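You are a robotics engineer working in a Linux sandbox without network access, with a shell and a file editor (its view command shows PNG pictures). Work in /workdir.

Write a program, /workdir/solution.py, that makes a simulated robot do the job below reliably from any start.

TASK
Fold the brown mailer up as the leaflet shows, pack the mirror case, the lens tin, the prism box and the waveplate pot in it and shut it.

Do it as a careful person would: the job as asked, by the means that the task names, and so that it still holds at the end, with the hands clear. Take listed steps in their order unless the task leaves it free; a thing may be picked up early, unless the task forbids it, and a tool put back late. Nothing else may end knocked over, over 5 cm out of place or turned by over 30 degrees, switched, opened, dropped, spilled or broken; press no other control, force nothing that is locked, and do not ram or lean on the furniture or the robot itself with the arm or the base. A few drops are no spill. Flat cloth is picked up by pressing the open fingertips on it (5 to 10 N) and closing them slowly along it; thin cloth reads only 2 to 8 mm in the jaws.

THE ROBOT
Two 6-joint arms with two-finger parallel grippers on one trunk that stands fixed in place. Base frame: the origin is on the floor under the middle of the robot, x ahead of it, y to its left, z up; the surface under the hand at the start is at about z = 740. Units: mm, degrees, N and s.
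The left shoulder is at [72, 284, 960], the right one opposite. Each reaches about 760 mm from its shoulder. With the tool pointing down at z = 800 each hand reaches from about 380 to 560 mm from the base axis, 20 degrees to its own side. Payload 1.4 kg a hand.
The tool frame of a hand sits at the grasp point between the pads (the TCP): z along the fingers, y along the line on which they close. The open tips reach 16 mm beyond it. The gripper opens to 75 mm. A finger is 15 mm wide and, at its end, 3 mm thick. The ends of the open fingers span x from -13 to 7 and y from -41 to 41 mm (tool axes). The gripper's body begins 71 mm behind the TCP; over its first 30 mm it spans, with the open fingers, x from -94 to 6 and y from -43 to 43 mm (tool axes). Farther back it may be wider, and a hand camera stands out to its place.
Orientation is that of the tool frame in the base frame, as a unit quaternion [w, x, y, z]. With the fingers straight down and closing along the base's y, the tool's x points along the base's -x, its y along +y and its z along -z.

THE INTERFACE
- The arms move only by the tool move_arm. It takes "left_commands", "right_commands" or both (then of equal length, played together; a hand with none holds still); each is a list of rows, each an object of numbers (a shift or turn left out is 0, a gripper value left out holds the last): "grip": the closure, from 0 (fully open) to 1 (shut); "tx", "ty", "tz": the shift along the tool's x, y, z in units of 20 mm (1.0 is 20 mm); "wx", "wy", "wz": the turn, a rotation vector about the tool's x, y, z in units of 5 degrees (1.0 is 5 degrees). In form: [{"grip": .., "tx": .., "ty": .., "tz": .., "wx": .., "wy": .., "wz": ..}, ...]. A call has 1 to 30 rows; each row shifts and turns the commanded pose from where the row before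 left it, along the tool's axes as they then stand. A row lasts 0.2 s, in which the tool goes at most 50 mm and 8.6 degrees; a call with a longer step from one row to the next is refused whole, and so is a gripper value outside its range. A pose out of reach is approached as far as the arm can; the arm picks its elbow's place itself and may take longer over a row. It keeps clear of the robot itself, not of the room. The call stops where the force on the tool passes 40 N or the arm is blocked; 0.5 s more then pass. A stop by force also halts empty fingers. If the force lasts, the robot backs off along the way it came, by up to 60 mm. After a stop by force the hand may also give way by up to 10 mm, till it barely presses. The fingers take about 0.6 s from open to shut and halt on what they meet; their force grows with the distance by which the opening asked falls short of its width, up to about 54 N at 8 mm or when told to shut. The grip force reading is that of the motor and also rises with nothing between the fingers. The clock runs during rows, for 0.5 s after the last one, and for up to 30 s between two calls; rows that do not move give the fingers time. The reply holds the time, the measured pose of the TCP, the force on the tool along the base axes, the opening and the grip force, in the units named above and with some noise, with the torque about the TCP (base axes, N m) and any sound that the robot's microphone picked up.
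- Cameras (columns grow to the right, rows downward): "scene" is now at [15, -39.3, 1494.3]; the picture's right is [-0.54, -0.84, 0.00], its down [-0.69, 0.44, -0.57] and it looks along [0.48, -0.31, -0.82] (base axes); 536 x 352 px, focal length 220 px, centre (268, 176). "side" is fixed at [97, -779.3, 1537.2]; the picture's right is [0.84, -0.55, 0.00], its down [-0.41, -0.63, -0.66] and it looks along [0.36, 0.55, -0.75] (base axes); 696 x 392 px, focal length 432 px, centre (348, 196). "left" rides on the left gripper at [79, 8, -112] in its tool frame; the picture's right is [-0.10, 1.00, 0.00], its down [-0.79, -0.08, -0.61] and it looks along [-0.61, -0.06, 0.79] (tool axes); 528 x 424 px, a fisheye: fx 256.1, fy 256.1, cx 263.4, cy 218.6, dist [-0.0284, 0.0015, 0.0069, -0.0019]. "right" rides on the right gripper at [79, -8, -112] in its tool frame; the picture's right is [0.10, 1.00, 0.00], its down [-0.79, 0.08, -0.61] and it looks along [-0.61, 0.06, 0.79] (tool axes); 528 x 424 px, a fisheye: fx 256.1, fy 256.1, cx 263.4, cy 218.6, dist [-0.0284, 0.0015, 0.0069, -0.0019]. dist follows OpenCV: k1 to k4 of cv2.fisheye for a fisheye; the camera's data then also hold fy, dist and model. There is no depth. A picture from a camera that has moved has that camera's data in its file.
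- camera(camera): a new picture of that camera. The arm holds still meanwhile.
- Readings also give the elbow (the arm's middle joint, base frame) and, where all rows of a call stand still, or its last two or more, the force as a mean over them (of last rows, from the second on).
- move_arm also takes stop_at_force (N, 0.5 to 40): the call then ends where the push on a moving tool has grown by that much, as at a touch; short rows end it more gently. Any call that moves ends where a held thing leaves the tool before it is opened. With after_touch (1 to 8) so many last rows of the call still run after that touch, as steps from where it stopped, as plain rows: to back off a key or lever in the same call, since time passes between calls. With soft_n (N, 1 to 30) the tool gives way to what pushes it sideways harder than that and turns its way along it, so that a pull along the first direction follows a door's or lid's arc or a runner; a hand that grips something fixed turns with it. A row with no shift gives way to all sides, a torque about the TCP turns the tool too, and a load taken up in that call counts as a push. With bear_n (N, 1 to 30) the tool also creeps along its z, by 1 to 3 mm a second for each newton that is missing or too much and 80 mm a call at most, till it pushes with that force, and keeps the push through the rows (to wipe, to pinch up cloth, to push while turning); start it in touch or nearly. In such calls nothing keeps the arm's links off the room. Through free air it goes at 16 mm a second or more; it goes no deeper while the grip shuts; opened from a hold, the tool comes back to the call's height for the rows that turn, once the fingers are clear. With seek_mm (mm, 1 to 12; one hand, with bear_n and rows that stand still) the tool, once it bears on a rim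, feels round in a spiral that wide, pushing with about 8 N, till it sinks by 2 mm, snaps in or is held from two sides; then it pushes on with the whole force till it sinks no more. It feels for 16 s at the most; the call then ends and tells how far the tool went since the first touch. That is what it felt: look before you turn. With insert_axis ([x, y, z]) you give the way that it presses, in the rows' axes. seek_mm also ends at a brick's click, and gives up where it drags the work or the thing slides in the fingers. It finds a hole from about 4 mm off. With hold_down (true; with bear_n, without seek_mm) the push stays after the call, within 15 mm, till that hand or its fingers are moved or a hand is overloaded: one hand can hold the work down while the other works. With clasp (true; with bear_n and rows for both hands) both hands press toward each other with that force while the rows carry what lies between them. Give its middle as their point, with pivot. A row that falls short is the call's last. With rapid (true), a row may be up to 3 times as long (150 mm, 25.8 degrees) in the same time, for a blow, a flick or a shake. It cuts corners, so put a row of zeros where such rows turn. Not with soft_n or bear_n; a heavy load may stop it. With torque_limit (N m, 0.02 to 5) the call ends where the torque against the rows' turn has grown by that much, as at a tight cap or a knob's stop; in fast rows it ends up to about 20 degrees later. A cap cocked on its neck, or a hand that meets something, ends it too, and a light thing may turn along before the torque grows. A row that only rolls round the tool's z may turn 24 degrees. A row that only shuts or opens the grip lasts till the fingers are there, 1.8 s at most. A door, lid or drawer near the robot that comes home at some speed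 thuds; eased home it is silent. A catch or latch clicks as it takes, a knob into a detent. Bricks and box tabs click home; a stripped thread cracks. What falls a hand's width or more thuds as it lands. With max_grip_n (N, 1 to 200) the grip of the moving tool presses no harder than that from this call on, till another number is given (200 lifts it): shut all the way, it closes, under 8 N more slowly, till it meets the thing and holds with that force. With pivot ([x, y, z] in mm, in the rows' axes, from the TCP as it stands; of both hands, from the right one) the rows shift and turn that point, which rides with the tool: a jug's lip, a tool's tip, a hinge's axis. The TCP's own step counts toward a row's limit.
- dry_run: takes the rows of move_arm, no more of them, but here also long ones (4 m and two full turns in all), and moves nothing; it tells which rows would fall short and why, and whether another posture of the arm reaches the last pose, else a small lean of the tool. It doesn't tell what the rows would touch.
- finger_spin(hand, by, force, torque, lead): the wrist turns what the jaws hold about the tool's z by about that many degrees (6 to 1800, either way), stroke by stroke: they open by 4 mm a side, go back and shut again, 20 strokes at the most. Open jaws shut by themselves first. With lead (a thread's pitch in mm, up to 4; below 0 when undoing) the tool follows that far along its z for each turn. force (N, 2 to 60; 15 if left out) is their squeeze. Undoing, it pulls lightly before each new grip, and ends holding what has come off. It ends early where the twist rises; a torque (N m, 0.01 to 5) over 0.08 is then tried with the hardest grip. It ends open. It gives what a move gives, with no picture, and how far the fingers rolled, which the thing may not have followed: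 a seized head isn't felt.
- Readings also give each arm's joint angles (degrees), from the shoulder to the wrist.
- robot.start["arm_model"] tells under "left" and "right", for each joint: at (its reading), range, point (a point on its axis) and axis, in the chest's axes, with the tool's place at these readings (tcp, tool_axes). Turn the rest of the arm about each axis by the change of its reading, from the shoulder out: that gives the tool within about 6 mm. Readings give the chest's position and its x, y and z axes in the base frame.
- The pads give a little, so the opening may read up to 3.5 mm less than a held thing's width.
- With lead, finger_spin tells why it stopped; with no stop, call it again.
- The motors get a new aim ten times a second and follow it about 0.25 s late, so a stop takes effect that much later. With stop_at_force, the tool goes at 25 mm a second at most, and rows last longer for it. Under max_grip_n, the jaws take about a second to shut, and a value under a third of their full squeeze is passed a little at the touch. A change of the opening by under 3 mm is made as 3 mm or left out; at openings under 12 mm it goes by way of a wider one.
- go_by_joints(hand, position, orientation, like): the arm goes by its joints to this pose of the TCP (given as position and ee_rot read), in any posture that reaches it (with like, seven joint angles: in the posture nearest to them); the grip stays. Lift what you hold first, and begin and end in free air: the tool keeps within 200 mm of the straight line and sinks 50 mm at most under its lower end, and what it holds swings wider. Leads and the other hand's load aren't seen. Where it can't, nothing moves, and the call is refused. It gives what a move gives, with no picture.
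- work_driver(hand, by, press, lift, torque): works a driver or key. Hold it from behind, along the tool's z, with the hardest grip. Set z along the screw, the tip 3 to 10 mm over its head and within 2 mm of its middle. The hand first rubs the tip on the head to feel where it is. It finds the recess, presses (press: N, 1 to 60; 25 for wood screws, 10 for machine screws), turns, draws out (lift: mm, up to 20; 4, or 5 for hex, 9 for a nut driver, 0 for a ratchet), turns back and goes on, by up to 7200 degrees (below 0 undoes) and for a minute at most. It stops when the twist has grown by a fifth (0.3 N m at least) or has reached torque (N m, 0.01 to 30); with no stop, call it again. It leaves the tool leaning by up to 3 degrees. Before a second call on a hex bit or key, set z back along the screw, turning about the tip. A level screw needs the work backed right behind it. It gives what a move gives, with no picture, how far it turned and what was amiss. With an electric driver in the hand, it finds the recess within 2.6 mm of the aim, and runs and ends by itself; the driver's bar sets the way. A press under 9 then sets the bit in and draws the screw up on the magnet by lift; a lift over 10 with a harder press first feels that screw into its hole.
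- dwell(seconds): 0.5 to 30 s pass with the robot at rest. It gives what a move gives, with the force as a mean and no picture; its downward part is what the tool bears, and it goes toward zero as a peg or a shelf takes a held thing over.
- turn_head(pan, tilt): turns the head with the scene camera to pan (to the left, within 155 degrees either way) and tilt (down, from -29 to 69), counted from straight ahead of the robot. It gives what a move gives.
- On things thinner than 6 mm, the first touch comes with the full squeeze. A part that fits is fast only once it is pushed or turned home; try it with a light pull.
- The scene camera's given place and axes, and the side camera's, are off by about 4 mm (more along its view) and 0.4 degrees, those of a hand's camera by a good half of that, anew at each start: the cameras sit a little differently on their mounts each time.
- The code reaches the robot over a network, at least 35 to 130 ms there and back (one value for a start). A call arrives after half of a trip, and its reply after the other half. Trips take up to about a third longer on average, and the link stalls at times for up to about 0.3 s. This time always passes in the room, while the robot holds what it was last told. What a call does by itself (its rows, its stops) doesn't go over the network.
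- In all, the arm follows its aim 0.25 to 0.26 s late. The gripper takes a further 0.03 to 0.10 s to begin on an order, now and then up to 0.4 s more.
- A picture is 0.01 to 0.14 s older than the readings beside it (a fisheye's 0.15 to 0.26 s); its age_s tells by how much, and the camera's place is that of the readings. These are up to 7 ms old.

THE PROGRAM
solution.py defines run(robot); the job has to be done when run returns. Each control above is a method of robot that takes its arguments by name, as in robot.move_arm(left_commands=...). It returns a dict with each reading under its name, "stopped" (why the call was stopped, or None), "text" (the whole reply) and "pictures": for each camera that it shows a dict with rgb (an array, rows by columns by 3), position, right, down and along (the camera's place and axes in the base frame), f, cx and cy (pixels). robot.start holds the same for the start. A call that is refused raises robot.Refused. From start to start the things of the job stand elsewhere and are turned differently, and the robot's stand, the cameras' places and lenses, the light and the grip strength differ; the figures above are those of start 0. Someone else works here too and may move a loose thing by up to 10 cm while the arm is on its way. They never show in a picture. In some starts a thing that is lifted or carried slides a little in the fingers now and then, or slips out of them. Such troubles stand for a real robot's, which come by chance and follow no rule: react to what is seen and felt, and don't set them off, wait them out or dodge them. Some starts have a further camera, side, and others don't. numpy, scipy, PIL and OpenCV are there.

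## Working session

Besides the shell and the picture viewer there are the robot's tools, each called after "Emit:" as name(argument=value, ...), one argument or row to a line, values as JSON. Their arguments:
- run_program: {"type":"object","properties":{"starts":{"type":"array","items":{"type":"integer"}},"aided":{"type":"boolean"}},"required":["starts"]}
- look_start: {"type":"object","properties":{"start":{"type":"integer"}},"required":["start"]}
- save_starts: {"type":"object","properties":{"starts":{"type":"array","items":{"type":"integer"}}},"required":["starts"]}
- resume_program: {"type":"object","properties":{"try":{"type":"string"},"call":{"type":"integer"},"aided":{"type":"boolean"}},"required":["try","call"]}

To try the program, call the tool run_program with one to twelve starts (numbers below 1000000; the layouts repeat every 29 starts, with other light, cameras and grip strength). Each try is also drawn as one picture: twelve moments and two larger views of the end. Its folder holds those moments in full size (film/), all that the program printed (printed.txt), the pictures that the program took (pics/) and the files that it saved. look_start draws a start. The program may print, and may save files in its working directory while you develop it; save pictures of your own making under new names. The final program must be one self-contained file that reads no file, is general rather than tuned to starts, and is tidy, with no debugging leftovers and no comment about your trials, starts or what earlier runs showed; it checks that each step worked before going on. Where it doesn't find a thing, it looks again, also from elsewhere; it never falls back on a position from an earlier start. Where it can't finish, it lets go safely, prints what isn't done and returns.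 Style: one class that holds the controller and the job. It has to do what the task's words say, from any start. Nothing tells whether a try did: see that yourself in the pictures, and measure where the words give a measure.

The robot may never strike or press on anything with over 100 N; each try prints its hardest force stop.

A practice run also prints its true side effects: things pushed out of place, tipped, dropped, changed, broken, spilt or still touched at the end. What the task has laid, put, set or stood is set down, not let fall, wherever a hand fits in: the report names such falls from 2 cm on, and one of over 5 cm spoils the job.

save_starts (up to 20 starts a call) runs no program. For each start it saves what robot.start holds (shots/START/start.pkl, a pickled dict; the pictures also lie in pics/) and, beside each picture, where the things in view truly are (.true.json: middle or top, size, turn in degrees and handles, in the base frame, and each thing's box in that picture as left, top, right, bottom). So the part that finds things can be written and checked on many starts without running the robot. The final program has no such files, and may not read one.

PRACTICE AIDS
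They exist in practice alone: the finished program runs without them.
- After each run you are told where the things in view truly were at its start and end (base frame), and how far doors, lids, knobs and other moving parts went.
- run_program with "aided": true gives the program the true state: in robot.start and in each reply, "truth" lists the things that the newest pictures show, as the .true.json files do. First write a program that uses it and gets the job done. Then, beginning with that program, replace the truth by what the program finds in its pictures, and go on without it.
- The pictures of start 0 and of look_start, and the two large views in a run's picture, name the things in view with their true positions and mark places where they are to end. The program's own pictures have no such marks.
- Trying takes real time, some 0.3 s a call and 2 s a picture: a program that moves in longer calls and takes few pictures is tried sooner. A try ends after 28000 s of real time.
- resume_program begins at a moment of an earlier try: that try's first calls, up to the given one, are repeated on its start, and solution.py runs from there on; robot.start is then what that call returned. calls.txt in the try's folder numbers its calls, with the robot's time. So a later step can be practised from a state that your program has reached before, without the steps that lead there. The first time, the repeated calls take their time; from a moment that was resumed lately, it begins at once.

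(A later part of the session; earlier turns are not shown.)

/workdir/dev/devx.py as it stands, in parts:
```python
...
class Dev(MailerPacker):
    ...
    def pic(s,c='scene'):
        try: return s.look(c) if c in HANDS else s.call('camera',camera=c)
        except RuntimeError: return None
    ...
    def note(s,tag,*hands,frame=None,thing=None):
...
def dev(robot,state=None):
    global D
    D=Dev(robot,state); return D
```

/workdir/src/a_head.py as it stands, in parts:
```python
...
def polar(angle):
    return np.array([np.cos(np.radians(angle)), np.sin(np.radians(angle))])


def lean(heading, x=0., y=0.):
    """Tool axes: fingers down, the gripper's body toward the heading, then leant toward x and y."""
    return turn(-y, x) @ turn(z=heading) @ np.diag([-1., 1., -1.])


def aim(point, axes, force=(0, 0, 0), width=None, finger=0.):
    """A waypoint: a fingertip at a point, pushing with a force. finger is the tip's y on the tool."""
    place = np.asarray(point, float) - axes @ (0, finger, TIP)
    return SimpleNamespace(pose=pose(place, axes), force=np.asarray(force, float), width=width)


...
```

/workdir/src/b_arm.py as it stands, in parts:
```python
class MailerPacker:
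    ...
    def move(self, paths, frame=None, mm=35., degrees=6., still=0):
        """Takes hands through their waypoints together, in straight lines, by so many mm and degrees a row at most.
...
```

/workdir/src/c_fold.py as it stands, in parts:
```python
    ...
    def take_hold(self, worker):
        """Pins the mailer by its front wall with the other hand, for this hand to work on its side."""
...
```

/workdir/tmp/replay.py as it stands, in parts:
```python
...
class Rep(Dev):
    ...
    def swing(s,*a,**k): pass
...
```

```bash
cd /workdir && cat src/b_arm.py
```

```text
class MailerPacker:
    """Drives the two arms and does the job. A step that cannot be done raises a RuntimeError."""

    def __init__(self, robot):
        self.robot = robot
        self.now = robot.start
        self.arms = {hand: self.new_arm(hand) for hand in HANDS}
        self.mailer = flat(420, 0, 0)   # the mailer frame in the base frame
        self.angles = {}          # how far the mailer's creases are folded
        self.eye_error = np.zeros(6)   # how the scene camera sits off its given pose
        self.pan = None           # where the head has been turned to
        self.side = 1             # -1 while waypoints are mirrored, for the mailer's other side
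        self.views = []           # where the hand cameras stood over the flat blank
        self.lies = []            # the places [x, y, yaw] at which the flat blank has lain
        self.things = {}          # the places [x, y, yaw] of the things that are not packed yet
        self.parked = {}          # where things have been set aside
        self.locked = []          # the sides whose tabs have clicked home
        self.packed = []
        self.table = None         # the bare part of the table's map
        self.clutter = []         # spots that look like card but are not the mailer
        self.first = 'right'      # the hand at the blank's front while it lies sideways
        self.holder = None        # the hand that holds the mailer by its front wall
        self.grip = 0.            # the X at which that hand has the wall
        self.carrying = None      # the hand that carries a thing, the thing, where it lay and the hand's pitch
        self.clicks = 0
        for hand in HANDS:
            self.resync(hand)

    # ------------------------------------------------------------------ arms

    def new_arm(self, hand):
        model = self.now['arm_model'][hand]
        chest = pose(self.now['chest position'], np.array(self.now['chest axes']).T)
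        axes = unit(np.array(model['axis'])[JOINTS] @ chest[:3, :3].T)
        cross = np.cross(np.eye(3), axes[:, None])
        tool = pose(model['tcp'], Rotation.from_matrix(np.array(model['tool_axes']).T).as_matrix())
        return SimpleNamespace(zero=np.array(model['at'])[JOINTS], limits=np.array(model['range'])[JOINTS],
                               points=apply(chest, np.array(model['point'])[JOINTS]), axes=axes,
                               cross=cross, tool=chest @ tool, errors=ERROR_MEAN.copy(), width=75.)

    def chain(self, hand, joints):
        """The tool's pose as the robot reads it at these joints, and the joints' points and axes."""
        arm = self.arms[hand]
        angles = np.radians(joints - arm.zero)[:, None, None]
        turns = np.eye(3) + np.sin(angles) * arm.cross + (1 - np.cos(angles)) * (arm.cross @ arm.cross)
        axes, place, points, directions = np.eye(3), np.zeros(3), np.zeros((6, 3)), np.zeros((6, 3))
        for i in range(6):
            points[i], directions[i] = axes @ arm.points[i] + place, axes @ arm.axes[i]
            axes = axes @ turns[i]
            place = points[i] - axes @ arm.points[i]
        return pose(place, axes) @ arm.tool, points, directions

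    def true_chain(self, hand, joints, errors=None):
        """The same for the true tool, which the errors of the readings put elsewhere."""
        arm = self.arms[hand]
        errors = arm.errors if errors is None else errors
        tool, points, directions = self.chain(hand, joints + errors[:6])
        lever = apply(tool, (-30, 0, -150)) - points[2:4]
        weight = .015 * (lever[:, 1] * directions[2:4, 0] - lever[:, 0] * directions[2:4, 1])
        sag = np.r_[0, 0, -errors[8:10] * weight, 0, 0]
        tool, points, directions = self.chain(hand, joints + errors[:6] + sag)
        tilt = turn(*errors[6:8])
        foot = pose(arm.points[0] - tilt @ arm.points[0] + errors[16:], tilt)
        return foot @ tool, apply(foot, points), directions @ tilt.T

    def safe_range(self, hand):
        """The lowest and highest readings of the joints that keep off their stops, which misread joints meet early."""
        arm = self.arms[hand]
        low, high = arm.limits.T + np.maximum(7 - np.outer((1, -1), arm.errors[:6]), 1.5) * ((1,), (-1,))
        low[2] = 30
        return low, high

    def solve(self, hand, target, joints, chain=None):
        """The joints nearest to a pose of the tool, and by how much the fingertips miss it."""
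        low, high = self.arms[hand].limits.T if chain else self.safe_range(hand)
        chain = chain or self.true_chain
        for _ in range(30):
            tool, points, directions = chain(hand, joints)
            tip = apply(tool, (0, 0, TIP))
            miss = np.r_[apply(target, (0, 0, TIP)) - tip, turn_of(target[:3, :3] @ tool[:3, :3].T) / 2]
            slopes = np.r_[np.radians(np.cross(directions, tip - points).T), directions.T / 2]
            free = np.ones(6)
            for _ in range(2):
                usable = slopes * free
                step = np.linalg.solve(usable.T @ usable + .002 * np.eye(6), usable.T @ miss)
                free *= ~((joints <= low) & (step < 0) | (joints >= high) & (step > 0))
            if np.abs(step).max() < .01:
                break
            joints = np.clip(joints + step * min(1, 15 / np.abs(step).max()), low, high)
        return joints, np.linalg.norm(miss)

    def posture(self, hand, target):
        """Solves for a pose of the tool from the arm's usual posture, wherever the arm is now."""
        away = apply(target, (-44, 0, -190))[:2] - self.arms[hand].points[0][:2]
        bearing = np.degrees(np.arctan2(away[1], away[0]))
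        pitch = np.degrees(np.arctan2(target[:2, 2] @ unit(away), -target[2, 2]))
        rest = turn(z=-bearing) @ turn(*pitch * polar(bearing + 90)) @ target[:3, :3]
        roll = np.clip(np.degrees(np.arctan2(rest[1, 0], -rest[0, 0])), -115, 115)
        return self.solve(hand, target, np.array([SIDE[hand] * bearing, 25, 95, 55, 90, SIDE[hand] * roll]))

    def read_tool(self, hand):
        w, x, y, z = self.now[hand + '_ee_rot']
        return pose(self.now[hand + '_position'], Rotation.from_quat([x, y, z, w]).as_matrix())

    def read_joints(self, hand):
        joints = np.array(self.now[hand + '_joint angles'])[JOINTS]
        return self.solve(hand, self.read_tool(hand), joints, self.chain)[0]

    def tool(self, hand):
        """The true pose of the tool in the base frame."""
        joints = self.read_joints(hand)
        strain = self.solve(hand, self.arms[hand].command, joints, self.chain)[0] - joints
        return self.true_chain(hand, joints - FLEX * strain)[0]

    def aimed(self, hand):
        """The pose of the tool at its last waypoint, in the base frame."""
        return self.true_chain(hand, self.arms[hand].joints)[0]

    def tip(self, hand):
        """The point between the fingertips in the mailer frame."""
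        return apply(inverse(self.work()) @ self.tool(hand), (0, 0, TIP))

    def miss(self, hand):
        """How far the fingertips are from their last waypoint, in the mailer frame."""
        return self.tip(hand) - apply(inverse(self.work()) @ self.aimed(hand), (0, 0, TIP))

    def work(self):
        """The mailer frame, mirrored to the side that is being worked on."""
        return self.mailer @ np.diag([self.side, 1., 1., 1.])

    def resync(self, hand):
        """Takes where the arm has got to as its command, as the robot does after a stop."""
        arm = self.arms[hand]
        arm.command, arm.joints = self.read_tool(hand), self.read_joints(hand)
        arm.force, arm.slack = np.zeros(3), np.zeros(6)

    def call(self, name, **arguments):
        try:
            reply = getattr(self.robot, name)(**arguments)
        except self.robot.Refused as refusal:
            raise RuntimeError(f'{name} was refused: {refusal}') from refusal
        if 'left_position' in reply:
            self.now = reply
        self.clicks += ' '.join(re.findall(r'heard: (.*)', reply['text'])).count('click')
        return reply

    def in_base(self, point, frame=None):
        """A waypoint of a frame, by default the mailer's, in the base frame."""
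        frame = self.work() if frame is None else frame
        mirror = np.diag([1., np.sign(np.linalg.det(frame)), 1., 1.])
        return SimpleNamespace(pose=frame @ point.pose @ mirror, force=frame[:3, :3] @ point.force, width=point.width)

    def move(self, paths, frame=None, mm=35., degrees=6., still=0):
        """Takes hands through their waypoints together, in straight lines, by so many mm and degrees a row at most.

        Waypoints are in the mailer frame unless another is given.
        """
        count = max(map(len, paths.values()))
        routes = {}
        for hand, path in paths.items():
            arm = self.arms[hand]
            routes[hand] = route = [SimpleNamespace(pose=self.aimed(hand), force=arm.force, width=arm.width)]
            for point in path + path[-1:] * (count - len(path)):
                route.append(self.in_base(point, frame))
                route[-1].width = route[-2].width if point.width is None else point.width
        steps = {hand: [(self.arms[hand].joints,)] for hand in paths}
        for leg in range(count):
            legs = {hand: route[leg:leg + 2] for hand, route in routes.items()}
            size = max(max(np.linalg.norm(b.pose[:3, 3] - a.pose[:3, 3]) / mm, np.linalg.norm(b.force - a.force) / 3,
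                           np.linalg.norm(turn_of(inverse(a.pose) @ b.pose)) / degrees) for a, b in legs.values())
            for hand, (a, b) in legs.items():
                for share in np.linspace(0, 1, int(size - 1e-3) + 2)[1:]:
                    step = blend(a, b, share)
                    joints, miss = self.solve(hand, step.pose, steps[hand][-1][0])
                    if miss > 6:
                        raise RuntimeError(f'the {hand} hand cannot reach {step.pose[:3, 3].round()}')
                    steps[hand].append((joints, step.force, step.width))
        self.send({hand: [self.command(hand, *step) for step in route[1:] + route[-1:] * still]
                   for hand, route in steps.items()})
        for hand in set(HANDS) - set(paths):
            if self.arms[hand].force[2] < -12 and np.linalg.norm(self.miss(hand)) > 28:
                raise RuntimeError(f'the {hand} hand has lost its hold')

    def spheres(self, hand, joints):
        """Spheres [x, y, z, radius] that together hold an arm at these joints."""
        tool, points, directions = self.true_chain(hand, joints)
        half = self.arms[hand].width / 2
        housing = points[4] + 64 * directions[4] * np.sign(directions[4] @ (points[4] - points[5]))
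        palm, camera, bracket, *fingers = apply(tool, [
            (-44, 0, -95), (84, 0, -116), (0, 0, -120),
            (-30, -half - 10, -60), (-30, half + 10, -60), (0, -half, 8), (0, half, 8)])
        links = [(points[1], 42, points[2], 42), (points[2], 42, points[3], 42), (points[3], 42, housing, 40),
                 (points[4], 40, points[5], 42), (points[5], 42, palm, 52), (camera, 22, bracket, 12),
                 (fingers[0], 36, fingers[2], 10), (fingers[1], 36, fingers[3], 10)]
        return np.concatenate([np.linspace((*a, first), (*b, second), 7) for a, first, b, second in links])

    def trunk_gap(self, hand, joints):
        """How far a hand's camera and palm keep from the trunk, as the robot itself reckons it."""
        points = apply(self.chain(hand, joints)[0], [(81, 0, -116), (-44, 0, -46)])
        return min((np.linalg.norm(points - np.clip(points, *box), axis=1) - (31, 89)).min() for box in TRUNK)

    def clearance(self, hand, postures, obstacle):
        """How far an arm keeps from the mailer, the things, the trunk and some spheres, in each of these postures."""
        spheres = np.array([self.spheres(hand, joints) for joints in postures])
        points = spheres[..., :3]
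        apart = (np.linalg.norm(points[:, :, None] - obstacle[:, :3], axis=-1) - obstacle[:, 3]).min(-1)
        card = panel_distances(self.angles, apply(inverse(self.mailer), points))
        gaps = (np.min([apart, card, points[..., 2] - TABLE - HEIGHT], 0) - spheres[..., 3]).min(1)
        return np.minimum(gaps, [self.trunk_gap(hand, joints) + 15 for joints in postures])

    def swing(self, goals, frame=None, still=0):
        """Takes hands by their joints to a waypoint each, and lifts the arms on the way as far as they need it.

        Jaws that are to shut do so at the start, and jaws that are to open do so at the end.
        """
        routes, widths = {}, {}
        for hand, goal in goals.items():
            arm, goal = self.arms[hand], self.in_base(goal, frame)
            start, (end, miss) = arm.joints, self.posture(hand, goal.pose)
            if miss > 6:
                raise RuntimeError(f'the {hand} hand cannot reach {goal.pose[:3, 3].round()}')
            widths[hand] = arm.width if goal.width is None else goal.width
            arm.width = min(arm.width, widths[hand])
            other = self.spheres(OTHER[hand], self.arms[OTHER[hand]].joints)
            wanted, risk = np.clip(self.clearance(hand, [start, end], other).min() - 3, 4, 25), np.inf
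            for lifts in sorted(product(range(0, 37, 12), repeat=2), key=sum):
                corners = [start, *(np.array([start, end]) - np.outer(lifts, np.eye(6)[1])), end]
                route = np.concatenate([np.linspace(a, b, int(np.ceil(np.abs(b - a).max() / 5)) + 1)[1:]
                                        for a, b in zip(corners, corners[1:])] + [[end]])
                gaps = self.clearance(hand, route, other)
                if gaps.min() >= wanted or np.exp(-gaps / 5).sum() < risk:
                    routes[hand], risk = route, np.exp(-gaps / 5).sum()
                if gaps.min() >= wanted:
                    break
            self.remark(risk > .5, f'swing {hand} risk {risk:.1f} ends {self.clearance(hand, [start, end], other).round()}')
        rows = max(map(len, routes.values())) + still
        self.send({hand: [self.command(hand, joints, np.zeros(3), self.arms[hand].width) for joints in route[:-1]]
                   + [self.command(hand, route[-1], np.zeros(3), widths[hand]) for _ in range(rows - len(route) + 1)]
                   for hand, route in routes.items()})

    def command(self, hand, joints, force, width):
        """The pose to ask for, so that the soft arm reaches these joints and pushes with this force."""
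        arm = self.arms[hand]
        before = arm.command
        tool, points, directions = self.chain(hand, joints)
        torques = (np.cross(apply(tool, (0, 0, TIP)) - points, force) * directions).sum(1)
        arm.slack = np.clip(arm.slack + (joints - arm.joints) / .05, -1, 1)
        asked = joints + arm.slack * PLAY + np.degrees(torques / STIFFNESS)
        arm.command = self.chain(hand, np.clip(asked, *(arm.limits + (.3, -.3)).T))[0]
        arm.joints, arm.force, arm.width = joints, force, width
        return before, arm.command, width

    def send(self, commands):
        """Plays commands in as many rows and calls as they take.

        Card that springs out of the jaws stops a call as if something were lost, and the rest is sent again.
        """
        commands = {hand: list(route) for hand, route in commands.items()}
        while commands[next(iter(commands))]:
            rows, owners = {hand: [] for hand in commands}, []
            for index, together in enumerate(zip(*commands.values())):
                changes = [inverse(before) @ after for before, after, _ in together]
                parts = int(max(max(np.linalg.norm(change[:3, 3]) / 48, np.linalg.norm(turn_of(change)) / 8.3)
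                                for change in changes)) + 1
                if len(owners) + parts > 30:
                    break
                owners += [index] * parts
                for hand, change, (_, _, width) in zip(commands, changes, together):
                    spin = turn_of(change) / parts
                    for part in range(parts):
                        values = np.r_[turn(*-part * spin) @ change[:3, 3] / parts / 20, spin / 5,
                                       np.clip(1 - width / 75, 0, 1)]
                        rows[hand].append(dict(zip(('tx', 'ty', 'tz', 'wx', 'wy', 'wz', 'grip'), values.tolist())))
            reply = self.call('move_arm', **{hand + '_commands': part for hand, part in rows.items()})
            lost = re.search(r'row (\d+).*left the tool', reply['stopped'] or '')
            if (reply['stopped'] and (self.carrying or not lost)) or any('out of reach' in key for key in reply):
                for hand in HANDS:
                    self.resync(hand)
                raise RuntimeError(reply['stopped'] or 'a pose is out of reach')
            done = owners[min(int(lost[1]), len(owners)) - 1] if lost else owners[-1] + 1
            for hand, route in commands.items():
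                del route[:done]
                if lost:
                    route[0] = (self.read_tool(hand), *route[0][1:])
            if lost and len(commands) == 1:
                idle = OTHER[hand]
                self.send({idle: [(self.read_tool(idle), self.arms[idle].command, self.arms[idle].width)]})

    def guide(self, paths, axes, frame=None, **pace):
        """Goes through waypoints one by one, and makes up along these axes for what the soft arms are off at each."""
        frame = self.work() if frame is None else frame
        offsets = {hand: np.zeros(3) for hand in paths}
        for points in zip(*paths.values()):
            for _ in range(2):
                self.move({hand: [SimpleNamespace(**{**vars(point), 'pose': pose(offsets[hand]) @ point.pose})]
                           for hand, point in zip(paths, points)}, frame, **pace)
                misses = [(apply(point.pose, (0, 0, TIP)) - apply(inverse(frame) @ self.tool(hand), (0, 0, TIP))) * axes
                          for hand, point in zip(paths, points)]
                for hand, miss in zip(paths, misses):
                    offsets[hand] = np.clip(offsets[hand] + .7 * miss, -12, 12)
                if np.abs(misses).max() < 4:
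                    break
            self.note('guide %s' % offsets[hand].round(), *paths)

    def reaches(self, hand, waypoint, frame=WORLD):
        """Whether a hand gets to a waypoint with ease, and keeps clear of the robot there."""
        target = frame @ waypoint.pose
        joints, miss = self.posture(hand, target)
        low, high = self.safe_range(hand)
        wrist = apply(target, (-44, 0, -250)) - self.arms[hand].points[0]
        return (miss < .5 and (joints > low + 3).all() and (joints < high - 3).all()
                and np.hypot(*wrist[:2]) > 190 and self.trunk_gap(hand, joints) > 4)

    def skirt(self, hand, waypoint):
        """Moves a waypoint of the base frame ahead as far as it takes to keep the hand off the trunk."""
        while self.trunk_gap(hand, self.posture(hand, waypoint.pose)[0]) < 8 and waypoint.pose[0, 3] < 380:
            waypoint.pose[0, 3] += 4
        return waypoint

    def facing(self, hand, point):
        """The direction and the distance of a point from an arm's foot."""
        away = (np.asarray(point)[..., :2] - self.arms[hand].points[0][:2]).T
        return np.degrees(np.arctan2(away[1], away[0])).T, np.hypot(*away).T

    def home(self, *hands):
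        """Takes hands that are in free air out to their sides, clear of the scene camera's view."""
        self.swing({hand: aim((240, -SIDE[hand] * 470, 970), lean(-SIDE[hand] * 30), width=75)
                    for hand in hands or HANDS}, WORLD)
        self.anchor(*hands or HANDS)

    def anchor(self, *hands):
        """Gives hands in free air their command anew as a pose, since it drifts over many relative steps."""
        for hand in hands:
            arm = self.arms[hand]
            x, y, z, w = Rotation.from_matrix(arm.command[:3, :3]).as_quat().tolist()
            with suppress(RuntimeError):
                self.call('go_by_joints', hand=hand, position=arm.command[:3, 3].tolist(), orientation=[w, x, y, z],
                          like=self.now[hand + '_joint angles'])

    # ------------------------------------------------------------------ the flat blank

    def look(self, hand):
        """A picture from a hand's camera, with the camera's true pose in the base frame."""
        picture = self.call('camera', camera=hand)['pictures'][hand]
        picture['mount'] = inverse(self.read_tool(hand)) @ camera_pose(picture)
        picture['joints'] = self.read_joints(hand)
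        return picture, self.tool(hand) @ picture['mount'] @ shift(self.arms[hand].errors[10:16])

    @staticmethod
    def card_edges(picture, camera, points, normals, reach):
        """Searches across the expected cut edges for the step from brown card to the table."""
        image = cv2.GaussianBlur(picture['rgb'].astype(np.float32), (0, 0), .6)
        pixels = project(picture, camera, points)
        along = unit(project(picture, camera, points + np.cross((0, 0, .5), normals)) - pixels)
        across = along[:, ::-1] * (1, -1)
        across *= np.sign((across * (project(picture, camera, points + normals / 2) - pixels)).sum(1))[:, None]
        offsets = np.arange(-reach - 6, reach + 6.1, .5)
        line = pixels[:, None] + across[:, None] * offsets[:, None]
        profile = np.mean([cv2.remap(image, (line + side * along[:, None]).astype(np.float32), None,
                                     cv2.INTER_LINEAR) for side in (-1, 0, 1)], 0)
        smooth = gaussian_filter1d(profile, 1.5, axis=1) + 5
        inside, outside = smooth[:, 4:-20], smooth[:, 20:-4]
        warmth = outside[..., 0] / outside[..., 2]
        likely = ((inside[..., 0] / inside[..., 2] > 1.22 * warmth) & (inside[..., 0] > 45)
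                  & (outside.mean(-1) > .55 * inside.mean(-1)))
        fall = -gaussian_filter1d(profile, 1.5, axis=1, order=1)[:, 12:-12]
        fall = (fall[..., 0] - .7 * np.median(warmth[likely] if likely.any() else 1) * fall[..., 2]) / inside[..., 0]
        each = np.arange(len(points))
        best = np.clip(np.where(likely, fall, 0).argmax(1), 1, fall.shape[1] - 2)
        before, peak, after = (fall[each, best + i] for i in (-1, 0, 1))
        found = likely[each, best] & (peak > .02) & (peak > before) & (peak > after)
        distance = offsets[12:-12][best] + .25 * (before - after) / np.minimum(before - 2 * peak + after, -1e-9)
        return found, (pixels + across * distance[:, None])[found], across[found]

    def fit_blank(self, picture, camera, reaches=(25, 18, 10, 6, 4, 3, 3)):
        """Refines a camera's pose in the mailer frame on the flat blank's outline; counts the points that fit."""
        points, normals = outline_points()
        for reach in reaches:
            found, edges, across = self.card_edges(picture, camera, points, normals, reach)
            for _ in range(5):
                misses = [((project(picture, camera @ shift(change), points[found]) - edges) * across).sum(1)
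                          for change in np.r_[np.zeros((1, 6)), .01 * np.eye(6)]]
                slopes = (np.array(misses[1:]) - misses[0]) / .01
                weighted = slopes / (1 + (misses[0] / max(.5, reach / 6)) ** 2)
                damping = np.diag([.01] * 3 + [.1] * 3)
                camera = camera @ shift(-np.linalg.solve(weighted @ slopes.T + damping, weighted @ misses[0]))
        return camera, int((np.abs(misses[0]) < .5).sum())

    def fit_arms(self):
        """Finds the arms' errors and the blank's places that explain all views of it. Gives its latest frame."""
        def unpack(values):
            errors, lies = np.split(values, [2 * len(ERROR_MEAN)])
            return dict(zip(HANDS, errors.reshape(2, -1))), lies.reshape(-1, 3)

        def misses(values):
            errors, lies = unpack(values)
            result = [((lies - self.lies) / (8, 8, .7)).ravel()]
            for hand in HANDS:
                off = self.true_chain(hand, AHEAD, errors[hand])[0] - self.chain(hand, AHEAD)[0]
                result += [(errors[hand] - ERROR_MEAN) / ERROR_SPREAD, off[:3, 3] / 2.5]
            for hand, lie, picture, camera in self.views:
                seen = flat(*lies[lie]) @ camera @ inverse(picture['mount'] @ shift(errors[hand][10:16]))
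                change = inverse(seen) @ self.true_chain(hand, picture['joints'], errors[hand])[0]
                result.append(np.r_[change[:3, 3] / .6, turn_of(change) / .12])
            return np.concatenate(result)

        start = np.r_[self.arms['left'].errors, self.arms['right'].errors, np.ravel(self.lies)]
        fit = least_squares(misses, start, loss='soft_l1', f_scale=2.5, max_nfev=25, ftol=1e-4)
        errors, lies = unpack(fit.x)
        for hand in HANDS:
            self.arms[hand].errors = errors[hand]
        return flat(*lies[-1])

    def view_blank(self, hand):
        """Takes a view of the flat blank with a hand's camera and learns from it."""
        picture, camera = self.look(hand)
        camera, count = self.fit_blank(picture, inverse(self.mailer) @ camera)
        self.remark(count < 90, f'no view {hand}')
        if count >= 90:
            self.views.append((hand, len(self.lies) - 1, picture, camera))
            self.mailer = self.fit_arms()
```

```bash
cd /workdir && cat src/f_job.py; cat dev/x1.py; cat res.sh; cat mk.sh; cat tmp/q.py; cat tmp/h.py
```

```text
    # ------------------------------------------------------------------ laying the blank out

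    def calibrate(self, views):
        """Learns the errors of the arms and of the scene camera from views of the flat blank."""
        self.lies.append([*self.mailer[:2, 3], yaw_of(self.mailer)])
        middle, known = apply(self.mailer, MIDDLE), len(self.views)
        start = self.mailer
        for hand in HANDS:
            out = -SIDE[hand]
            for x, y, z, heading, ahead, outward in views:
                point = (x, out * y + .5 * middle[1], z)
                heading = out * heading + .5 * np.degrees(np.arctan2(middle[1], 400))
                self.swing({hand: aim(point, lean(heading, ahead, out * outward), width=75)}, WORLD, still=2)
                self.view_blank(hand)
            self.home(hand)
        self.mailer = start
        self.locate()
        stayed = np.abs(self.mailer - start)[:2, 3].max() < 4 and abs(yaw_of(inverse(start) @ self.mailer)) < 1
        worked = stayed and all(sum(view[0] == hand for view in self.views[known:]) > 1 for hand in HANDS)
        if not worked:
            del self.views[known:]
        frame = self.fit_arms()
        if not worked:
            raise RuntimeError('the hand cameras have not seen the blank lie still')
        self.mailer = frame
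        self.eye_error += self.fit_mailer(*self.glance(), self.mailer, {}, {'camera': 1}).eye

    def stroke(self, goal):
        """Plans as much of the way to a lie as two fingertips can slide the blank: their tracks on the table."""
        start = np.r_[apply(self.mailer, MIDDLE)[:2], yaw_of(self.mailer)]
        end = np.r_[apply(flat(*goal), MIDDLE)[:2], start[2] + wrap(goal[2] - start[2])]
        spots = np.array([(x, y, CARD + 1) for x in range(-220, 221, 20) for y in range(-110, 301, 20)
                          if abs(x) < (85 if y > 115 else 230 if abs(y) < 50 else 145)]) - MIDDLE
        apart = np.linalg.norm(spots[:, None] - spots, axis=-1)
        for share in (1, .7, .5, .35, .2):
            lies = np.linspace(start, start + share * (end - start), 6)
            tracks = np.array([apply(flat(*lie), spots) for lie in lies])
            strain = {}
            for hand in HANDS:
                distances = self.facing(hand, tracks)[1]
                fits = ((tracks[..., 0] > 305) & (distances > 245) & (distances < 535)).all(0)
                strain[hand] = np.where(fits, np.maximum(distances.max(0) - 430, 0), np.inf)
            clear = (tracks[:, :, None, 1] - tracks[:, None, :, 1]).min(0) > 180
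            merit = np.minimum(apart, 330) - .5 * (strain['left'][:, None] + strain['right'])
            merit[~clear | (apart <= 250)] = -np.inf
            if merit.max() > -np.inf:
                pair = np.unravel_index(merit.argmax(), merit.shape)
                frame = flat(*lies[-1]) @ pose(np.negative(MIDDLE))
                return {hand: tracks[:, spot] for hand, spot in zip(HANDS, pair)}, frame
        raise RuntimeError('the mailer is out of reach')

    def slide(self, goal, press=6.):
        """Presses two fingertips on the flat blank and slides it toward a lie."""
        def touching(hand, point, height=0., force=(0, 0, 0)):
            bearing, distance = self.facing(hand, point)
            pitch = np.clip((distance - 380) / 5, 0, 30)
            return aim(point + (0, 0, height), turn(z=bearing) @ lean(0, -pitch), force, 0)

        tracks, frame = self.stroke(goal)
        paths = {hand: [touching(hand, point, 0, (.5 * press + .4) * along - (0, 0, press))
                        for point, along in zip(track, unit(np.gradient(track, axis=0)))]
                 for hand, track in tracks.items()}
        self.swing({hand: touching(hand, track[0], 90) for hand, track in tracks.items()}, WORLD)
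        self.move({hand: [touching(hand, track[0], 12)] for hand, track in tracks.items()}, WORLD)
        self.move({hand: [touching(hand, track[0]), touching(hand, track[0], 0, (0, 0, -press)), paths[hand][0]]
                   for hand, track in tracks.items()}, WORLD, mm=5)
        self.move({hand: path[1:-1] for hand, path in paths.items()}, WORLD, mm=12)
        self.guide({hand: path[-1:] for hand, path in paths.items()}, (1, 1, 0), WORLD, mm=12)
        self.move({hand: [touching(hand, track[-1], 0, (0, 0, -press))] for hand, track in tracks.items()}, WORLD)
        self.rise(*HANDS, height=90)
        self.mailer = frame
        self.home()
        self.locate(place=25)

    def find_blank(self):
        """Finds the flat blank, learns from it and chooses to which side its lid is to point."""
        self.survey()
        self.calibrate(FIRST_VIEWS)
        self.first = min(HANDS, key=lambda hand: abs(wrap(SIDEWAYS[hand][2] - yaw_of(self.mailer))))

    def clear_table(self):
        """Sets aside the things that are in the way of the folding or hard to reach."""
        self.find_things()
        self.table = self.bare_table()
        for attempt in range(8):
            crowded = self.crowded(SIDEWAYS[self.first])
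            waiting = [name for name in self.things if not self.is_ready(name, crowded)]
            if waiting:
                self.set_aside(waiting[attempt % len(waiting)], crowded)
                self.find_things()

    def lay_out(self):
        """Slides the blank to the table's middle, with its lid to one side."""
        for _ in range(6):
            if self.lies_at(SIDEWAYS[self.first], 14, 4.5):
                self.calibrate(SECOND_VIEWS)
                return
            self.slide(SIDEWAYS[self.first])

    # ------------------------------------------------------------------ checks

    def blank_is_known(self):
        self.locate(place=25)
        return bool(self.views)

    def table_is_clear(self):
        self.locate(place=25)
        crowded = self.crowded(SIDEWAYS[self.first])
        return len(self.things) == len(THINGS) and all(self.is_ready(name, crowded) for name in self.things)

    def blank_is_laid_out(self):
        self.locate()
        return self.lies_at(SIDEWAYS[self.first], 20, 6)

    def walls_are_loose(self, _):
        self.locate(*[creases(front_wall=front, back_wall=back) for front, back in ((28, 8), (5, 8), (0, 0))],
                    place=6, front_wall=6, back_wall=2)
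        return self.angles['front wall'] > 14

    def back_wall_stands(self, _):
        self.locate(*[creases(back_wall=angle, left_back_ear=-angle / 9, right_back_ear=-angle / 9)
                      for angle in (86, 50, 8)], front_wall=5, back_wall=10, lid=3)
        return self.angles['back wall'] > 78

    def front_wall_stands(self, _):
        self.locate(*[creases(front_wall=angle, left_front_ear=-angle / 9, right_front_ear=-angle / 9)
                      for angle in (87, 55, 20)], front_wall=10, back_wall=5, lid=2)
        return self.angles['front wall'] > 74

    def ears_are_in(self, worker):
        ears = f'{worker} front ear', f'{worker} back ear'
        self.locate(dict.fromkeys(ears, 90), dict.fromkeys(ears, 0), place=6, back_wall=5)
        return self.angles[ears[1]] > 45

    def side_is_raised(self, worker):
        wall = f'{worker} outer wall'
        self.locate({wall: 40}, {wall: 0}, place=6, back_wall=3, **{wall: 8})
        return self.angles[wall] > 26

    def back_wall_is_square(self, _):
        self.locate(creases(back_wall=88), {}, place=4, back_wall=5)
        return self.angles['back wall'] > 85

    def side_is_locked(self, worker):
        panels = [f'{worker} {name}' for name in ('outer wall', 'wall top', 'inner wall')]
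        self.locate(*[dict(zip(panels, angles)) for angles in ((90, 85, 95), (45, 50, 25), (40, 0, 0))], place=6, lid=2)
        return worker in self.locked and self.angles[panels[0]] > 80

    def wing_is_folded(self, worker):
        wing = f'{worker} wing'
        self.locate(*[{wing: angle} for angle in (96, 55, 5)], lid=4, **{wing: 10})
        return self.angles[wing] > 88

    def flap_is_folded(self, _):
        self.locate(creases(lid=-15, tuck_flap=55), {}, lid=6, tuck_flap=10)
        return self.angles['tuck flap'] > 35

    def is_packed(self, name):
        """A thing that has been taken over the box is packed if it is seen in there, or else nowhere outside."""
        if name not in self.look_inside():
            self.find_things()
        self.home()
        self.locate(lid=3, tuck_flap=3, left_wing=6, right_wing=6)
        return name in self.packed

    def is_shut(self, worker):
        """From the head a lid that is half open looks like a shut one, so a hand looks from the side."""
        outcomes = [creases(lid=lid, tuck_flap=tuck) for lid, tuck in ((90, 90), (75, 97), (47, 67), (-10, 55))]
        self.locate(*outcomes, lid=4, tuck_flap=5)
        self.assign(worker)
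        self.swing({worker: aim((210, 40, 160), lean(90, 45), width=75)}, still=2)
        self.locate(*outcomes, hand=worker, place=4, lid=8, tuck_flap=5)
        self.home(worker)
        return self.angles['lid'] > 86

    # ------------------------------------------------------------------ the job

    def steps(self):
        """The steps in their order: what each is for, its action, its check and what both are given."""
        first, second = self.first, OTHER[self.first]
        return [
            ('find the blank', self.find_blank, self.blank_is_known),
            ('clear the table', self.clear_table, self.table_is_clear),
            ('lay the blank out', self.lay_out, self.blank_is_laid_out),
            ('loosen the walls', self.loosen_walls, self.walls_are_loose, first),
            ('stand the back wall up', self.fold_back_wall, self.back_wall_stands, first),
            ('stand the front wall up', self.fold_front_wall, self.front_wall_stands, first),
            *[(f'fold the {hand} ears in', self.fold_ears, self.ears_are_in, hand) for hand in (first, second)],
            *[(f'raise the {hand} side', self.raise_side, self.side_is_raised, hand) for hand in (second, first)],
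            ('square the back wall', self.square_back_wall, self.back_wall_is_square, first),
            *[(f'roll the {hand} side in', self.roll_side, self.side_is_locked, hand) for hand in (first, second)],
            *[(f'fold the {hand} wing', self.fold_wing, self.wing_is_folded, hand) for hand in (first, second)],
            ('fold the tuck flap', self.fold_tuck, self.flap_is_folded, 'right'),
            *[(f'pack the {name}', self.put_in, self.is_packed, name) for name in SLOTS],
            ('shut the lid', self.shut_lid, self.is_shut, 'left'),
        ]

    def retreat(self):
        """Sets down what is carried, lets go of the mailer, draws the fingers out of it and takes both hands home."""
        with suppress(RuntimeError):
            if self.carrying:
                self.take_back()
        self.carrying = self.holder = None
        for hand in HANDS:
            tool, width = self.aimed(hand), self.now[hand + '_width']
            width = min(75, width + 20) if width > .8 else 0
            with suppress(RuntimeError):
                self.move({hand: [aim(apply(tool, (0, 0, TIP - 2)), tool[:3, :3], width=width)]}, WORLD, still=2)
                self.move({hand: [aim(apply(tool, (0, 0, TIP - 60)), tool[:3, :3])]}, WORLD, mm=15)
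            with suppress(RuntimeError):
                self.rise(hand, height=120)
        self.home()

    def attempt(self, purpose, action, check, *arguments):
        """Tries a step once, and tells whether it has worked. After a mishap it frees the hands and looks again."""
        try:
            action(*arguments)
            return check(*arguments)
        except RuntimeError as mishap:
            print(f'Trying to {purpose}: {mishap}')
            self.note(f'MISHAP {purpose}: {mishap}')
        self.retreat()
        check(*arguments)
        return False

    def do_job(self):
        for number in range(len(self.steps())):
            step = self.steps()[number]
            try:
                if not any(self.attempt(*step) for _ in range(TRIES)):
                    raise RuntimeError(f'I could not {step[0]}')
            except Exception as trouble:
                with suppress(RuntimeError):
                    self.retreat()
                print(f'Stopped: {trouble}. Not done:', '; '.join(step[0] for step in self.steps()[number:]))
                return
        print('The mailer is folded, packed and shut.')
def job(robot):
    s=dev(robot,'state/x108')
    s.fold_ears('right'); s.pic('side'); s.ears_are_in('right')
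#!/bin/bash
# ./res.sh RUN STATE [UNTIL] : builds a solution.py that goes on after a kept state
cd /workdir; R=$(ls -d runs/$1*); U=None; [ -n "$3" ] && U="'$3'"
echo "def job(robot): dev(robot,'$R/$2').go('$2',$U)" > dev/res.py; ./mk.sh dev/res.py; echo $R; grep "== state $2 " $R/notes.txt
#!/bin/bash
cd /workdir; cat src/[a-y]_*.py dev/devx.py "$@" > solution.py; python3 -m py_compile solution.py; date
exec(open('/workdir/tmp/lib.py').read())
S=pickle.load(open('/workdir/runs/077_start108/6.pkl','rb')); s=blank(108%29); s.__dict__.update(S)
h='right'; print(s.arms[h].limits.T, s.safe_range(h), s.arms[h].errors)
for lie in ((390,0,-90),(381,18,-86),(390,10,-83)):
  s.mailer=flat(*lie); s.side=1
  for w in (aim((215,60,110),lean(50,36,5)),aim((200,110,50),lean(50,36,5)),aim((136,100,26),lean(54,36,6)),aim((150,73,26),lean(51,38,0))):
    q,m=s.posture(h,s.in_base(w).pose); print(lie,q,round(m,1),s.in_base(w).pose[:3,3])
"""python3 tmp/h.py RUN hand a b : tip of a hand in the TRUE mailer frame, force, joints"""
exec(open('/workdir/tmp/lib.py').read())
run,h,a,b=sys.argv[1:5]; L=load('/workdir/runs/'+run); s=blank(int(run.split('start')[1])%29); G=pickle.load(open(f'/workdir/runs/{run}/2.pkl','rb')).get('gauge',np.eye(4)) if os.path.exists(f'/workdir/runs/{run}/2.pkl') else np.eye(4)
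for e in L:
    if int(a)<=e['call']<=int(b):
        s.now=e['now']; s.arms[h].errors=e['errors'][h]; m=e['T']['brown mailer']; M=G@flat(*m['centre'][:2],m['yaw']); T=inverse(M)@s.true_chain(h,s.read_joints(h))[0]
        print(tidy(f"{e['call']} {e['name'][:4]} box {m['centre']} {m['yaw']:.0f} t{m['tilt']} tip {apply(T,(0,0,TIP)).round()} z{(T[:3,2]*100).round()} F{(np.array(e['now'][h+'_contact_force'])@M[:3,:3]).round()} q{s.read_joints(h).round()}").replace('.0',''))
```

```bash
cd /workdir && cat dev/devx.py; ls runs/078_start108 runs/078_start108/pics runs/078_start108/film; cat tmp/lib.py
```

```text
import pickle, os
np.set_printoptions(precision=1, suppress=True, linewidth=200)
SHORT={'front wall':'FW','back wall':'BW','lid':'LID','tuck flap':'TK','left front ear':'LFE','right front ear':'RFE','left back ear':'LBE','right back ear':'RBE','left outer wall':'LO','left wall top':'LT','left inner wall':'LI','right outer wall':'RO','right wall top':'RT','right inner wall':'RI','left lid wing':'LW','right lid wing':'RW'}
def tidy(o): return re.sub(r'\[ +','[',re.sub(r' +',' ',o.replace('. ',' ').replace('.]',']').replace('-0 ','0 ').replace('-0]','0]')))
class Dev(MailerPacker):
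    side=1; gauge=np.eye(4)
    def __init__(s, robot, state=None):
        s.log=[]; s.calls=0; s.T={}; s.shown={}; s.lines=[]
        if state:
            s.pan=0; s.holder=None; s.grip=-68; s.first='right'; s.__dict__.update(pickle.load(open(f'/workdir/{state}.pkl','rb'))); s.robot=robot; s.now=robot.start if 'left_position' in robot.start else s.now
        else: super().__init__(robot)
        for a in s.arms.values(): a.errors=np.r_[a.errors,0,0,0][:19]
        s.lines=[]; s.take(robot.start)
    def say(s,o): s.lines.append(tidy(o))
    def remark(s,c,o):
        if c: s.say('  ! '+o)
    def take(s,r):
        s.T.update({t['name']:t for t in r.get('truth',[])})
    def call(s,name,**kw):
        r=super().call(name,**kw); s.calls+=1; s.take(r)
        for l in r['text'].split('\n'):
            if not l.startswith(('left_','right_','chest','head','clock','taken')) and 'allow a turn' not in l and 'stops so far' not in l and 'hardest press' not in l and l.strip(): s.say(f'   >> {s.calls} {l[:200]}')
        s.log.append(dict(name=name,call=s.calls,reply=r,now={k:v for k,v in s.now.items() if k not in('pictures','truth')},errors={h:a.errors.copy() for h,a in s.arms.items()},mailer=s.mailer.copy(),T=dict(s.T),angles=dict(s.angles),eye=s.eye_error.copy(),things=dict(s.things),clutter=s.clutter))
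        return r
    def keep(s,name):
        s.say(f'== state {name} {s.steps()[name][0]} call {s.calls}')
        pickle.dump({k:v for k,v in s.__dict__.items() if k not in ('robot','log')},open(f'{name}.pkl','wb'))
    def go(s,after=None,until=None):
        for k in range(0 if after is None else int(after)+1,len(s.steps()) if until is None else int(until)+1):
            st=s.steps()[k]
            for n in range(TRIES):
                if s.attempt(*st): break
                s.say(f'RETRY {st[0]} #{s.calls}')
            else: raise RuntimeError('could not '+st[0])
            s.keep(k)
    def save(s): pickle.dump(s.log,open('log.pkl','wb')); open('notes.txt','w').write('\n'.join(s.lines)+'\n')
    def pic(s,c='scene'):
        try: return s.look(c) if c in HANDS else s.call('camera',camera=c)
        except RuntimeError: return None
    def true_lie(s):
        m=s.T['brown mailer']; return [m['centre'][0],m['centre'][1],m['yaw']]
    def sync(s): s.mailer=flat(*s.true_lie())
    def ang(s): return {v:s.T['brown mailer '+k]['now'] for k,v in SHORT.items() if 'brown mailer '+k in s.T}
    def note(s,tag,*hands,frame=None,thing=None):
        o=f'{tag} #{s.calls}'; frame=s.work() if frame is None else frame
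        if 'brown mailer' in s.T:
            m=s.T['brown mailer']; D=inverse(s.mailer)@s.gauge@flat(*s.true_lie()); o+=f' d={D[0,3]:.0f},{D[1,3]:.0f},{yaw_of(D):.0f}'+(f' tilt {m["tilt"]}' if m.get('tilt') else '')
            for k,v in s.ang().items():
                if abs(v-s.shown.get(k,0))>1.5: o+=f' {k}={v:.0f}'; s.shown[k]=v
        if thing and thing[0] in s.T: t=s.T[thing[0]]; o+=f' true-est {apply(s.gauge,t["centre"])[:2]-thing[1][:2]} z{t["centre"][2]:.0f} yaw {t["yaw"]:.0f} tilt {t["tilt"]}'
        for h in hands:
            want=apply(inverse(frame)@s.true_chain(h,s.arms[h].joints)[0],(0,0,TIP)); tip=apply(inverse(frame)@s.tool(h),(0,0,TIP))
            o+=f' | {h[0]} {tip.round(0)} e{(tip-want).round(0)} F{(np.array(s.now[h+"_contact_force"])@frame[:3,:3]).round(0)} w{s.now[h+"_width"]:.1f}'
        s.say(o)
    def report(s,fits,fit,spreads):
        s.log and s.log[-1].setdefault('fits',[]).append((s.mailer.copy(),dict(s.angles),s.eye_error.copy(),spreads,(fit.state[0],dict(fit.state[1]))))
        A=s.ang(); old=s.mailer; s.mailer=fit.state[0]
        s.note(f'  fit {fit.agrees:.2f}'+(' w'+'/'.join(str(int(f.wrong)) for f in fits) if len(fits)>1 else '')+''.join(f" {v}~{fit.state[1].get(k,0):.0f}"+(f"({A[v]:.0f})" if v in A else '') for k,v in ((k.replace('lid wing','wing'),v) for k,v in SHORT.items()) if k in spreads)); s.mailer=old
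    def calibrate(s,views):
        super().calibrate(views)
        if 'brown mailer' in s.T: s.gauge=s.mailer@inverse(flat(*s.true_lie()))
        s.say(f'cal {[a.errors[:6].round(1) for a in s.arms.values()]} eye {s.eye_error} gauge {np.r_[s.mailer[:2,3]-s.true_lie()[:2],yaw_of(s.gauge)] if "brown mailer" in s.T else ""}')
def run(robot):
    global D
    D=None
    try: job(robot); print('DONE',D.calls)
    except Exception as e:
        import traceback; o=f'ABORT #{D.calls} {e!r} '+' '.join(f'{f.name}:{f.lineno}' for f in traceback.extract_tb(e.__traceback__)[2:]); print(o); D.say(o); D.pic('scene'); D.pic('side'); D.note('end')
    finally:
        if D is not None: D.save()
def dev(robot,state=None):
    global D
    D=Dev(robot,state); return D
runs/078_start108:
calls.txt
film
film.png
log.pkl
notes.txt
pics
printed.txt
solution.py

runs/078_start108/film:
00_0s.png
01_28s.png
02_57s.png
03_76s.png
04_100s.png
05_135s.png
06_171s.png
07_215s.png
08_272s.png
09_338s.png
10_424s.png
11_467s.png

runs/078_start108/pics:
243_scene.json
243_scene.png
254_side.json
254_side.png
255_scene.json
255_scene.png
import glob,pickle,sys,os
exec(''.join(open(f).read() for f in sorted(glob.glob('/workdir/src/[a-y]_*.py')))+open('/workdir/dev/devx.py').read())
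def blank(st=24):
    class R: start=pickle.load(open(f'/workdir/shots/{st}/start.pkl','rb'))
    return Dev(R)
def last(k=-1): return sorted(glob.glob('/workdir/runs/*'))[k]
def load(run=None): return pickle.load(open((run or last())+'/log.pkl','rb'))
def bright(im,g=.7): return (255*(im/255.)**g).astype(np.uint8)
def sheet(ims,cols,w=None,name='a'):
    w=w or ims[0].shape[1]; ims=[cv2.resize(i,(w,int(i.shape[0]*w/i.shape[1])),interpolation=cv2.INTER_CUBIC if w>i.shape[1] else cv2.INTER_AREA) for i in ims]
    h=max(i.shape[0] for i in ims); ims=[np.pad(i,((0,h-i.shape[0]),(0,0),(0,0))) for i in ims]
    ims+=[ims[0]*0]*(-len(ims)%cols)
    cv2.imwrite(f'/workdir/tmp/{name}.png',np.vstack([np.hstack(ims[i:i+cols]) for i in range(0,len(ims),cols)])[...,::-1])
def trace(L,a=0,b=9999):
    for e in L:
        if a<=e['call']<=b and 'brown mailer' in e['T']:
            m=e['T']['brown mailer']; print(e['call'],e['name'],m['centre'],m['yaw'],m['tilt'],[np.round(e['now'][h+'_position']).tolist() for h in HANDS],' '.join('%s=%.0f'%(v,e['T']['brown mailer '+k]['now']) for k,v in SHORT.items() if 'brown mailer '+k in e['T'] and v in ('FW','BW','LID','TK','LW','RW')))
```

```bash
cd /workdir && cat > dev/x1.py <<'EOF'
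def job(robot):
    s=dev(robot,'state/x108'); worker='right'
    def pushing(end, angle, heading, x, y, behind, push=1.5):
        along, normal = polar(angle) * (1, -end), polar(angle)[::-1] * (-1, -end)
        point = (104.8, end * 66.4) + 45 * along - behind * normal
        return aim((*point, 26), lean(heading, x, y), (*push * normal, 0), 0)
    s.take_hold(worker)
    s.swing({worker: aim((215, 60, 110), lean(50, 36, 5), width=0)})
    s.move({worker: [aim((200, 110, 50), lean(50, 36, 5)), pushing(1, -38, 54, 36, 6, 7, 0)]})
    s.pic('side'); s.pic('right'); s.note('start',worker)
    for row in ((0, 51, 38, 0, 7), (30, 49, 37, 0, 8), (60, 36, 37, -10, 9), (90, 35, 35, -15, 9), (125, 20, 24, -20, 8), (148, 16, 22, -26, 7)):
        s.move({worker:[pushing(1,*row)]},mm=12); s.pic('side'); s.pic('right'); s.note(str(row[0]),worker)
EOF
./mk.sh dev/x1.py; sed -n 195,215p runs/076_start108/calls.txt | cut -c1-150
```

```text
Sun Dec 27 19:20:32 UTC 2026
195 411.1 s move_arm
196 412.6 s move_arm
197 413.6 s move_arm
198 416.8 s move_arm
199 416.9 s camera
200 421.0 s move_arm
201 422.0 s move_arm
202 423.8 s move_arm
203 425.5 s move_arm
204 425.6 s camera
205 428.8 s move_arm
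206 430.4 s move_arm
207 434.2 s move_arm
208 444.9 s dwell
209 448.1 s move_arm
210 449.9 s move_arm
211 453.4 s move_arm
212 464.0 s dwell
213 466.6 s move_arm
214 466.7 s camera
215 470.5 s move_arm
```

Emit:
resume_program(
  try="076_start108",
  call=204,
  aided=true,
)

```text
start 108: the program ran to its end; ended at 439 s after 22 calls; force stops 0; side effects: wj mailer front is still touched; wj mailer right back ear is still touched; picture: runs/079_start108/film.png
truly, at the start (base frame, mm): brown mailer middle [408.0, -152.0, 741.0], turned -72.0 degrees; mirror case middle [411.0, 222.0, 749.0], turned 22.0 degrees; brown mailer inside top [412.0, -151.0, 743.0], turned -72.0 degrees; lens tin middle [597.0, 184.0, 749.0], turned 139.0 degrees; prism box middle [395.0, -542.0, 749.0], turned -140.0 degrees; waveplate pot middle [651.0, -539.0, 749.0], turned 104.0 degrees; brown mailer left front ear middle [275.0, -52.0, 741.0], turned to -0.0 degrees (shut 90.0, open 0.0); brown mailer left wall top middle [356.0, 15.0, 741.0], turned to 0.0 degrees (shut 90.0, open 0.0); brown mailer left inner wall middle [345.0, 48.0, 741.0], turned to 0.0 degrees (shut 90.0, open 0.0); brown mailer left outer wall middle [366.0, -18.0, 741.0], turned to 0.0 degrees (shut 90.0, open 0.0); brown mailer right front ear middle [357.0, -310.0, 741.0], turned to -0.0 degrees (shut 90.0, open 0.0); brown mailer left back ear middle [460.0, 6.0, 741.0], turned to 0.0 degrees (shut 90.0, open 0.0); brown mailer front wall middle [315.0, -181.0, 741.0], turned to 0.0 degrees (shut 90.0, open 0.0); brown mailer right outer wall middle [450.0, -285.0, 741.0], turned to 0.0 degrees (shut 90.0, open 0.0); brown mailer right wall top middle [461.0, -319.0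, 741.0], turned to 0.0 degrees (shut 90.0, open 0.0); brown mailer right inner wall middle [471.0, -351.0, 741.0], turned to 0.0 degrees (shut 90.0, open 0.0)
truly, at the end (base frame, mm): brown mailer middle [393.0, -1.0, 742.0], turned -90.0 degrees; brown mailer inside top [397.0, -1.0, 743.0], turned -90.0 degrees; lens tin middle [491.0, 407.0, 749.0], turned 165.0 degrees; prism box middle [395.0, -542.0, 749.0], turned -140.0 degrees; waveplate pot middle [487.0, -472.0, 749.0], turned 104.0 degrees; brown mailer right back ear middle [451.0, -81.0, 775.0], turned to 145.7 degrees (shut 90.0, open 0.0); brown mailer left front ear middle [321.0, 134.0, 772.0], turned to -9.0 degrees (shut 90.0, open 0.0); brown mailer front wall middle [326.0, -1.0, 773.0], turned to 89.1 degrees (shut 90.0, open 0.0); brown mailer right outer wall middle [393.0, -141.0, 742.0], turned to 0.1 degrees (shut 90.0, open 0.0); brown mailer back wall middle [468.0, -1.0, 772.0], turned to 74.5 degrees (shut 90.0, open 0.0); brown mailer left outer wall middle [393.0, 139.0, 742.0], turned to 0.5 degrees (shut 90.0, open 0.0); brown mailer right lid wing middle [492.0, -121.0, 867.0], turned to 0.1 degrees (shut 90.0, open 0.0); brown mailer right wall top middle [393.0, -176.0, 742.0], turned to 0.0 degrees (shut 90.0, open 0.0); brown mailer right front ear middle [321.0, -135.0, 772.0], turned to -9.1 degrees (shut 90.0, open 0.0); brown mailer lid middle [491.0, -1.0, 865.0], turned to 1.9 degrees (shut 90.0, open 0.0); brown mailer left wall top middle [393.0, 174.0, 742.0], turned to -0.4 degrees (shut 90.0, open 0.0)
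truly, parts that move: brown mailer left front ear turns from 90 (shut) to 0 (open) degrees: -0 at the start, -9.1 to -0 on the way, -9 at the end; brown mailer left wall top turns from 90 (shut) to 0 (open) degrees: 0 at the start, -0.4 to 0 on the way, -0.4 at the end; brown mailer left inner wall turns from 90 (shut) to 0 (open) degrees: 0 at the start, -0.5 to 0 on the way, -0.5 at the end; brown mailer left outer wall turns from 90 (shut) to 0 (open) degrees: 0 at the start, 0 to 0.5 on the way, 0.5 at the end; brown mailer right front ear turns from 90 (shut) to 0 (open) degrees: -0 at the start, -9.1 to -0 on the way, -9.1 at the end; brown mailer left back ear turns from 90 (shut) to 0 (open) degrees: 0 at the start, -5.9 to 0 on the way, -5.9 at the end; brown mailer front wall turns from 90 (shut) to 0 (open) degrees: 0 at the start, 0 to 89.1 on the way, 89.1 at the end; brown mailer right outer wall turns from 90 (shut) to 0 (open) degrees: 0 at the start, 0 to 0.1 on the way, 0.1 at the end
DONE 226
```

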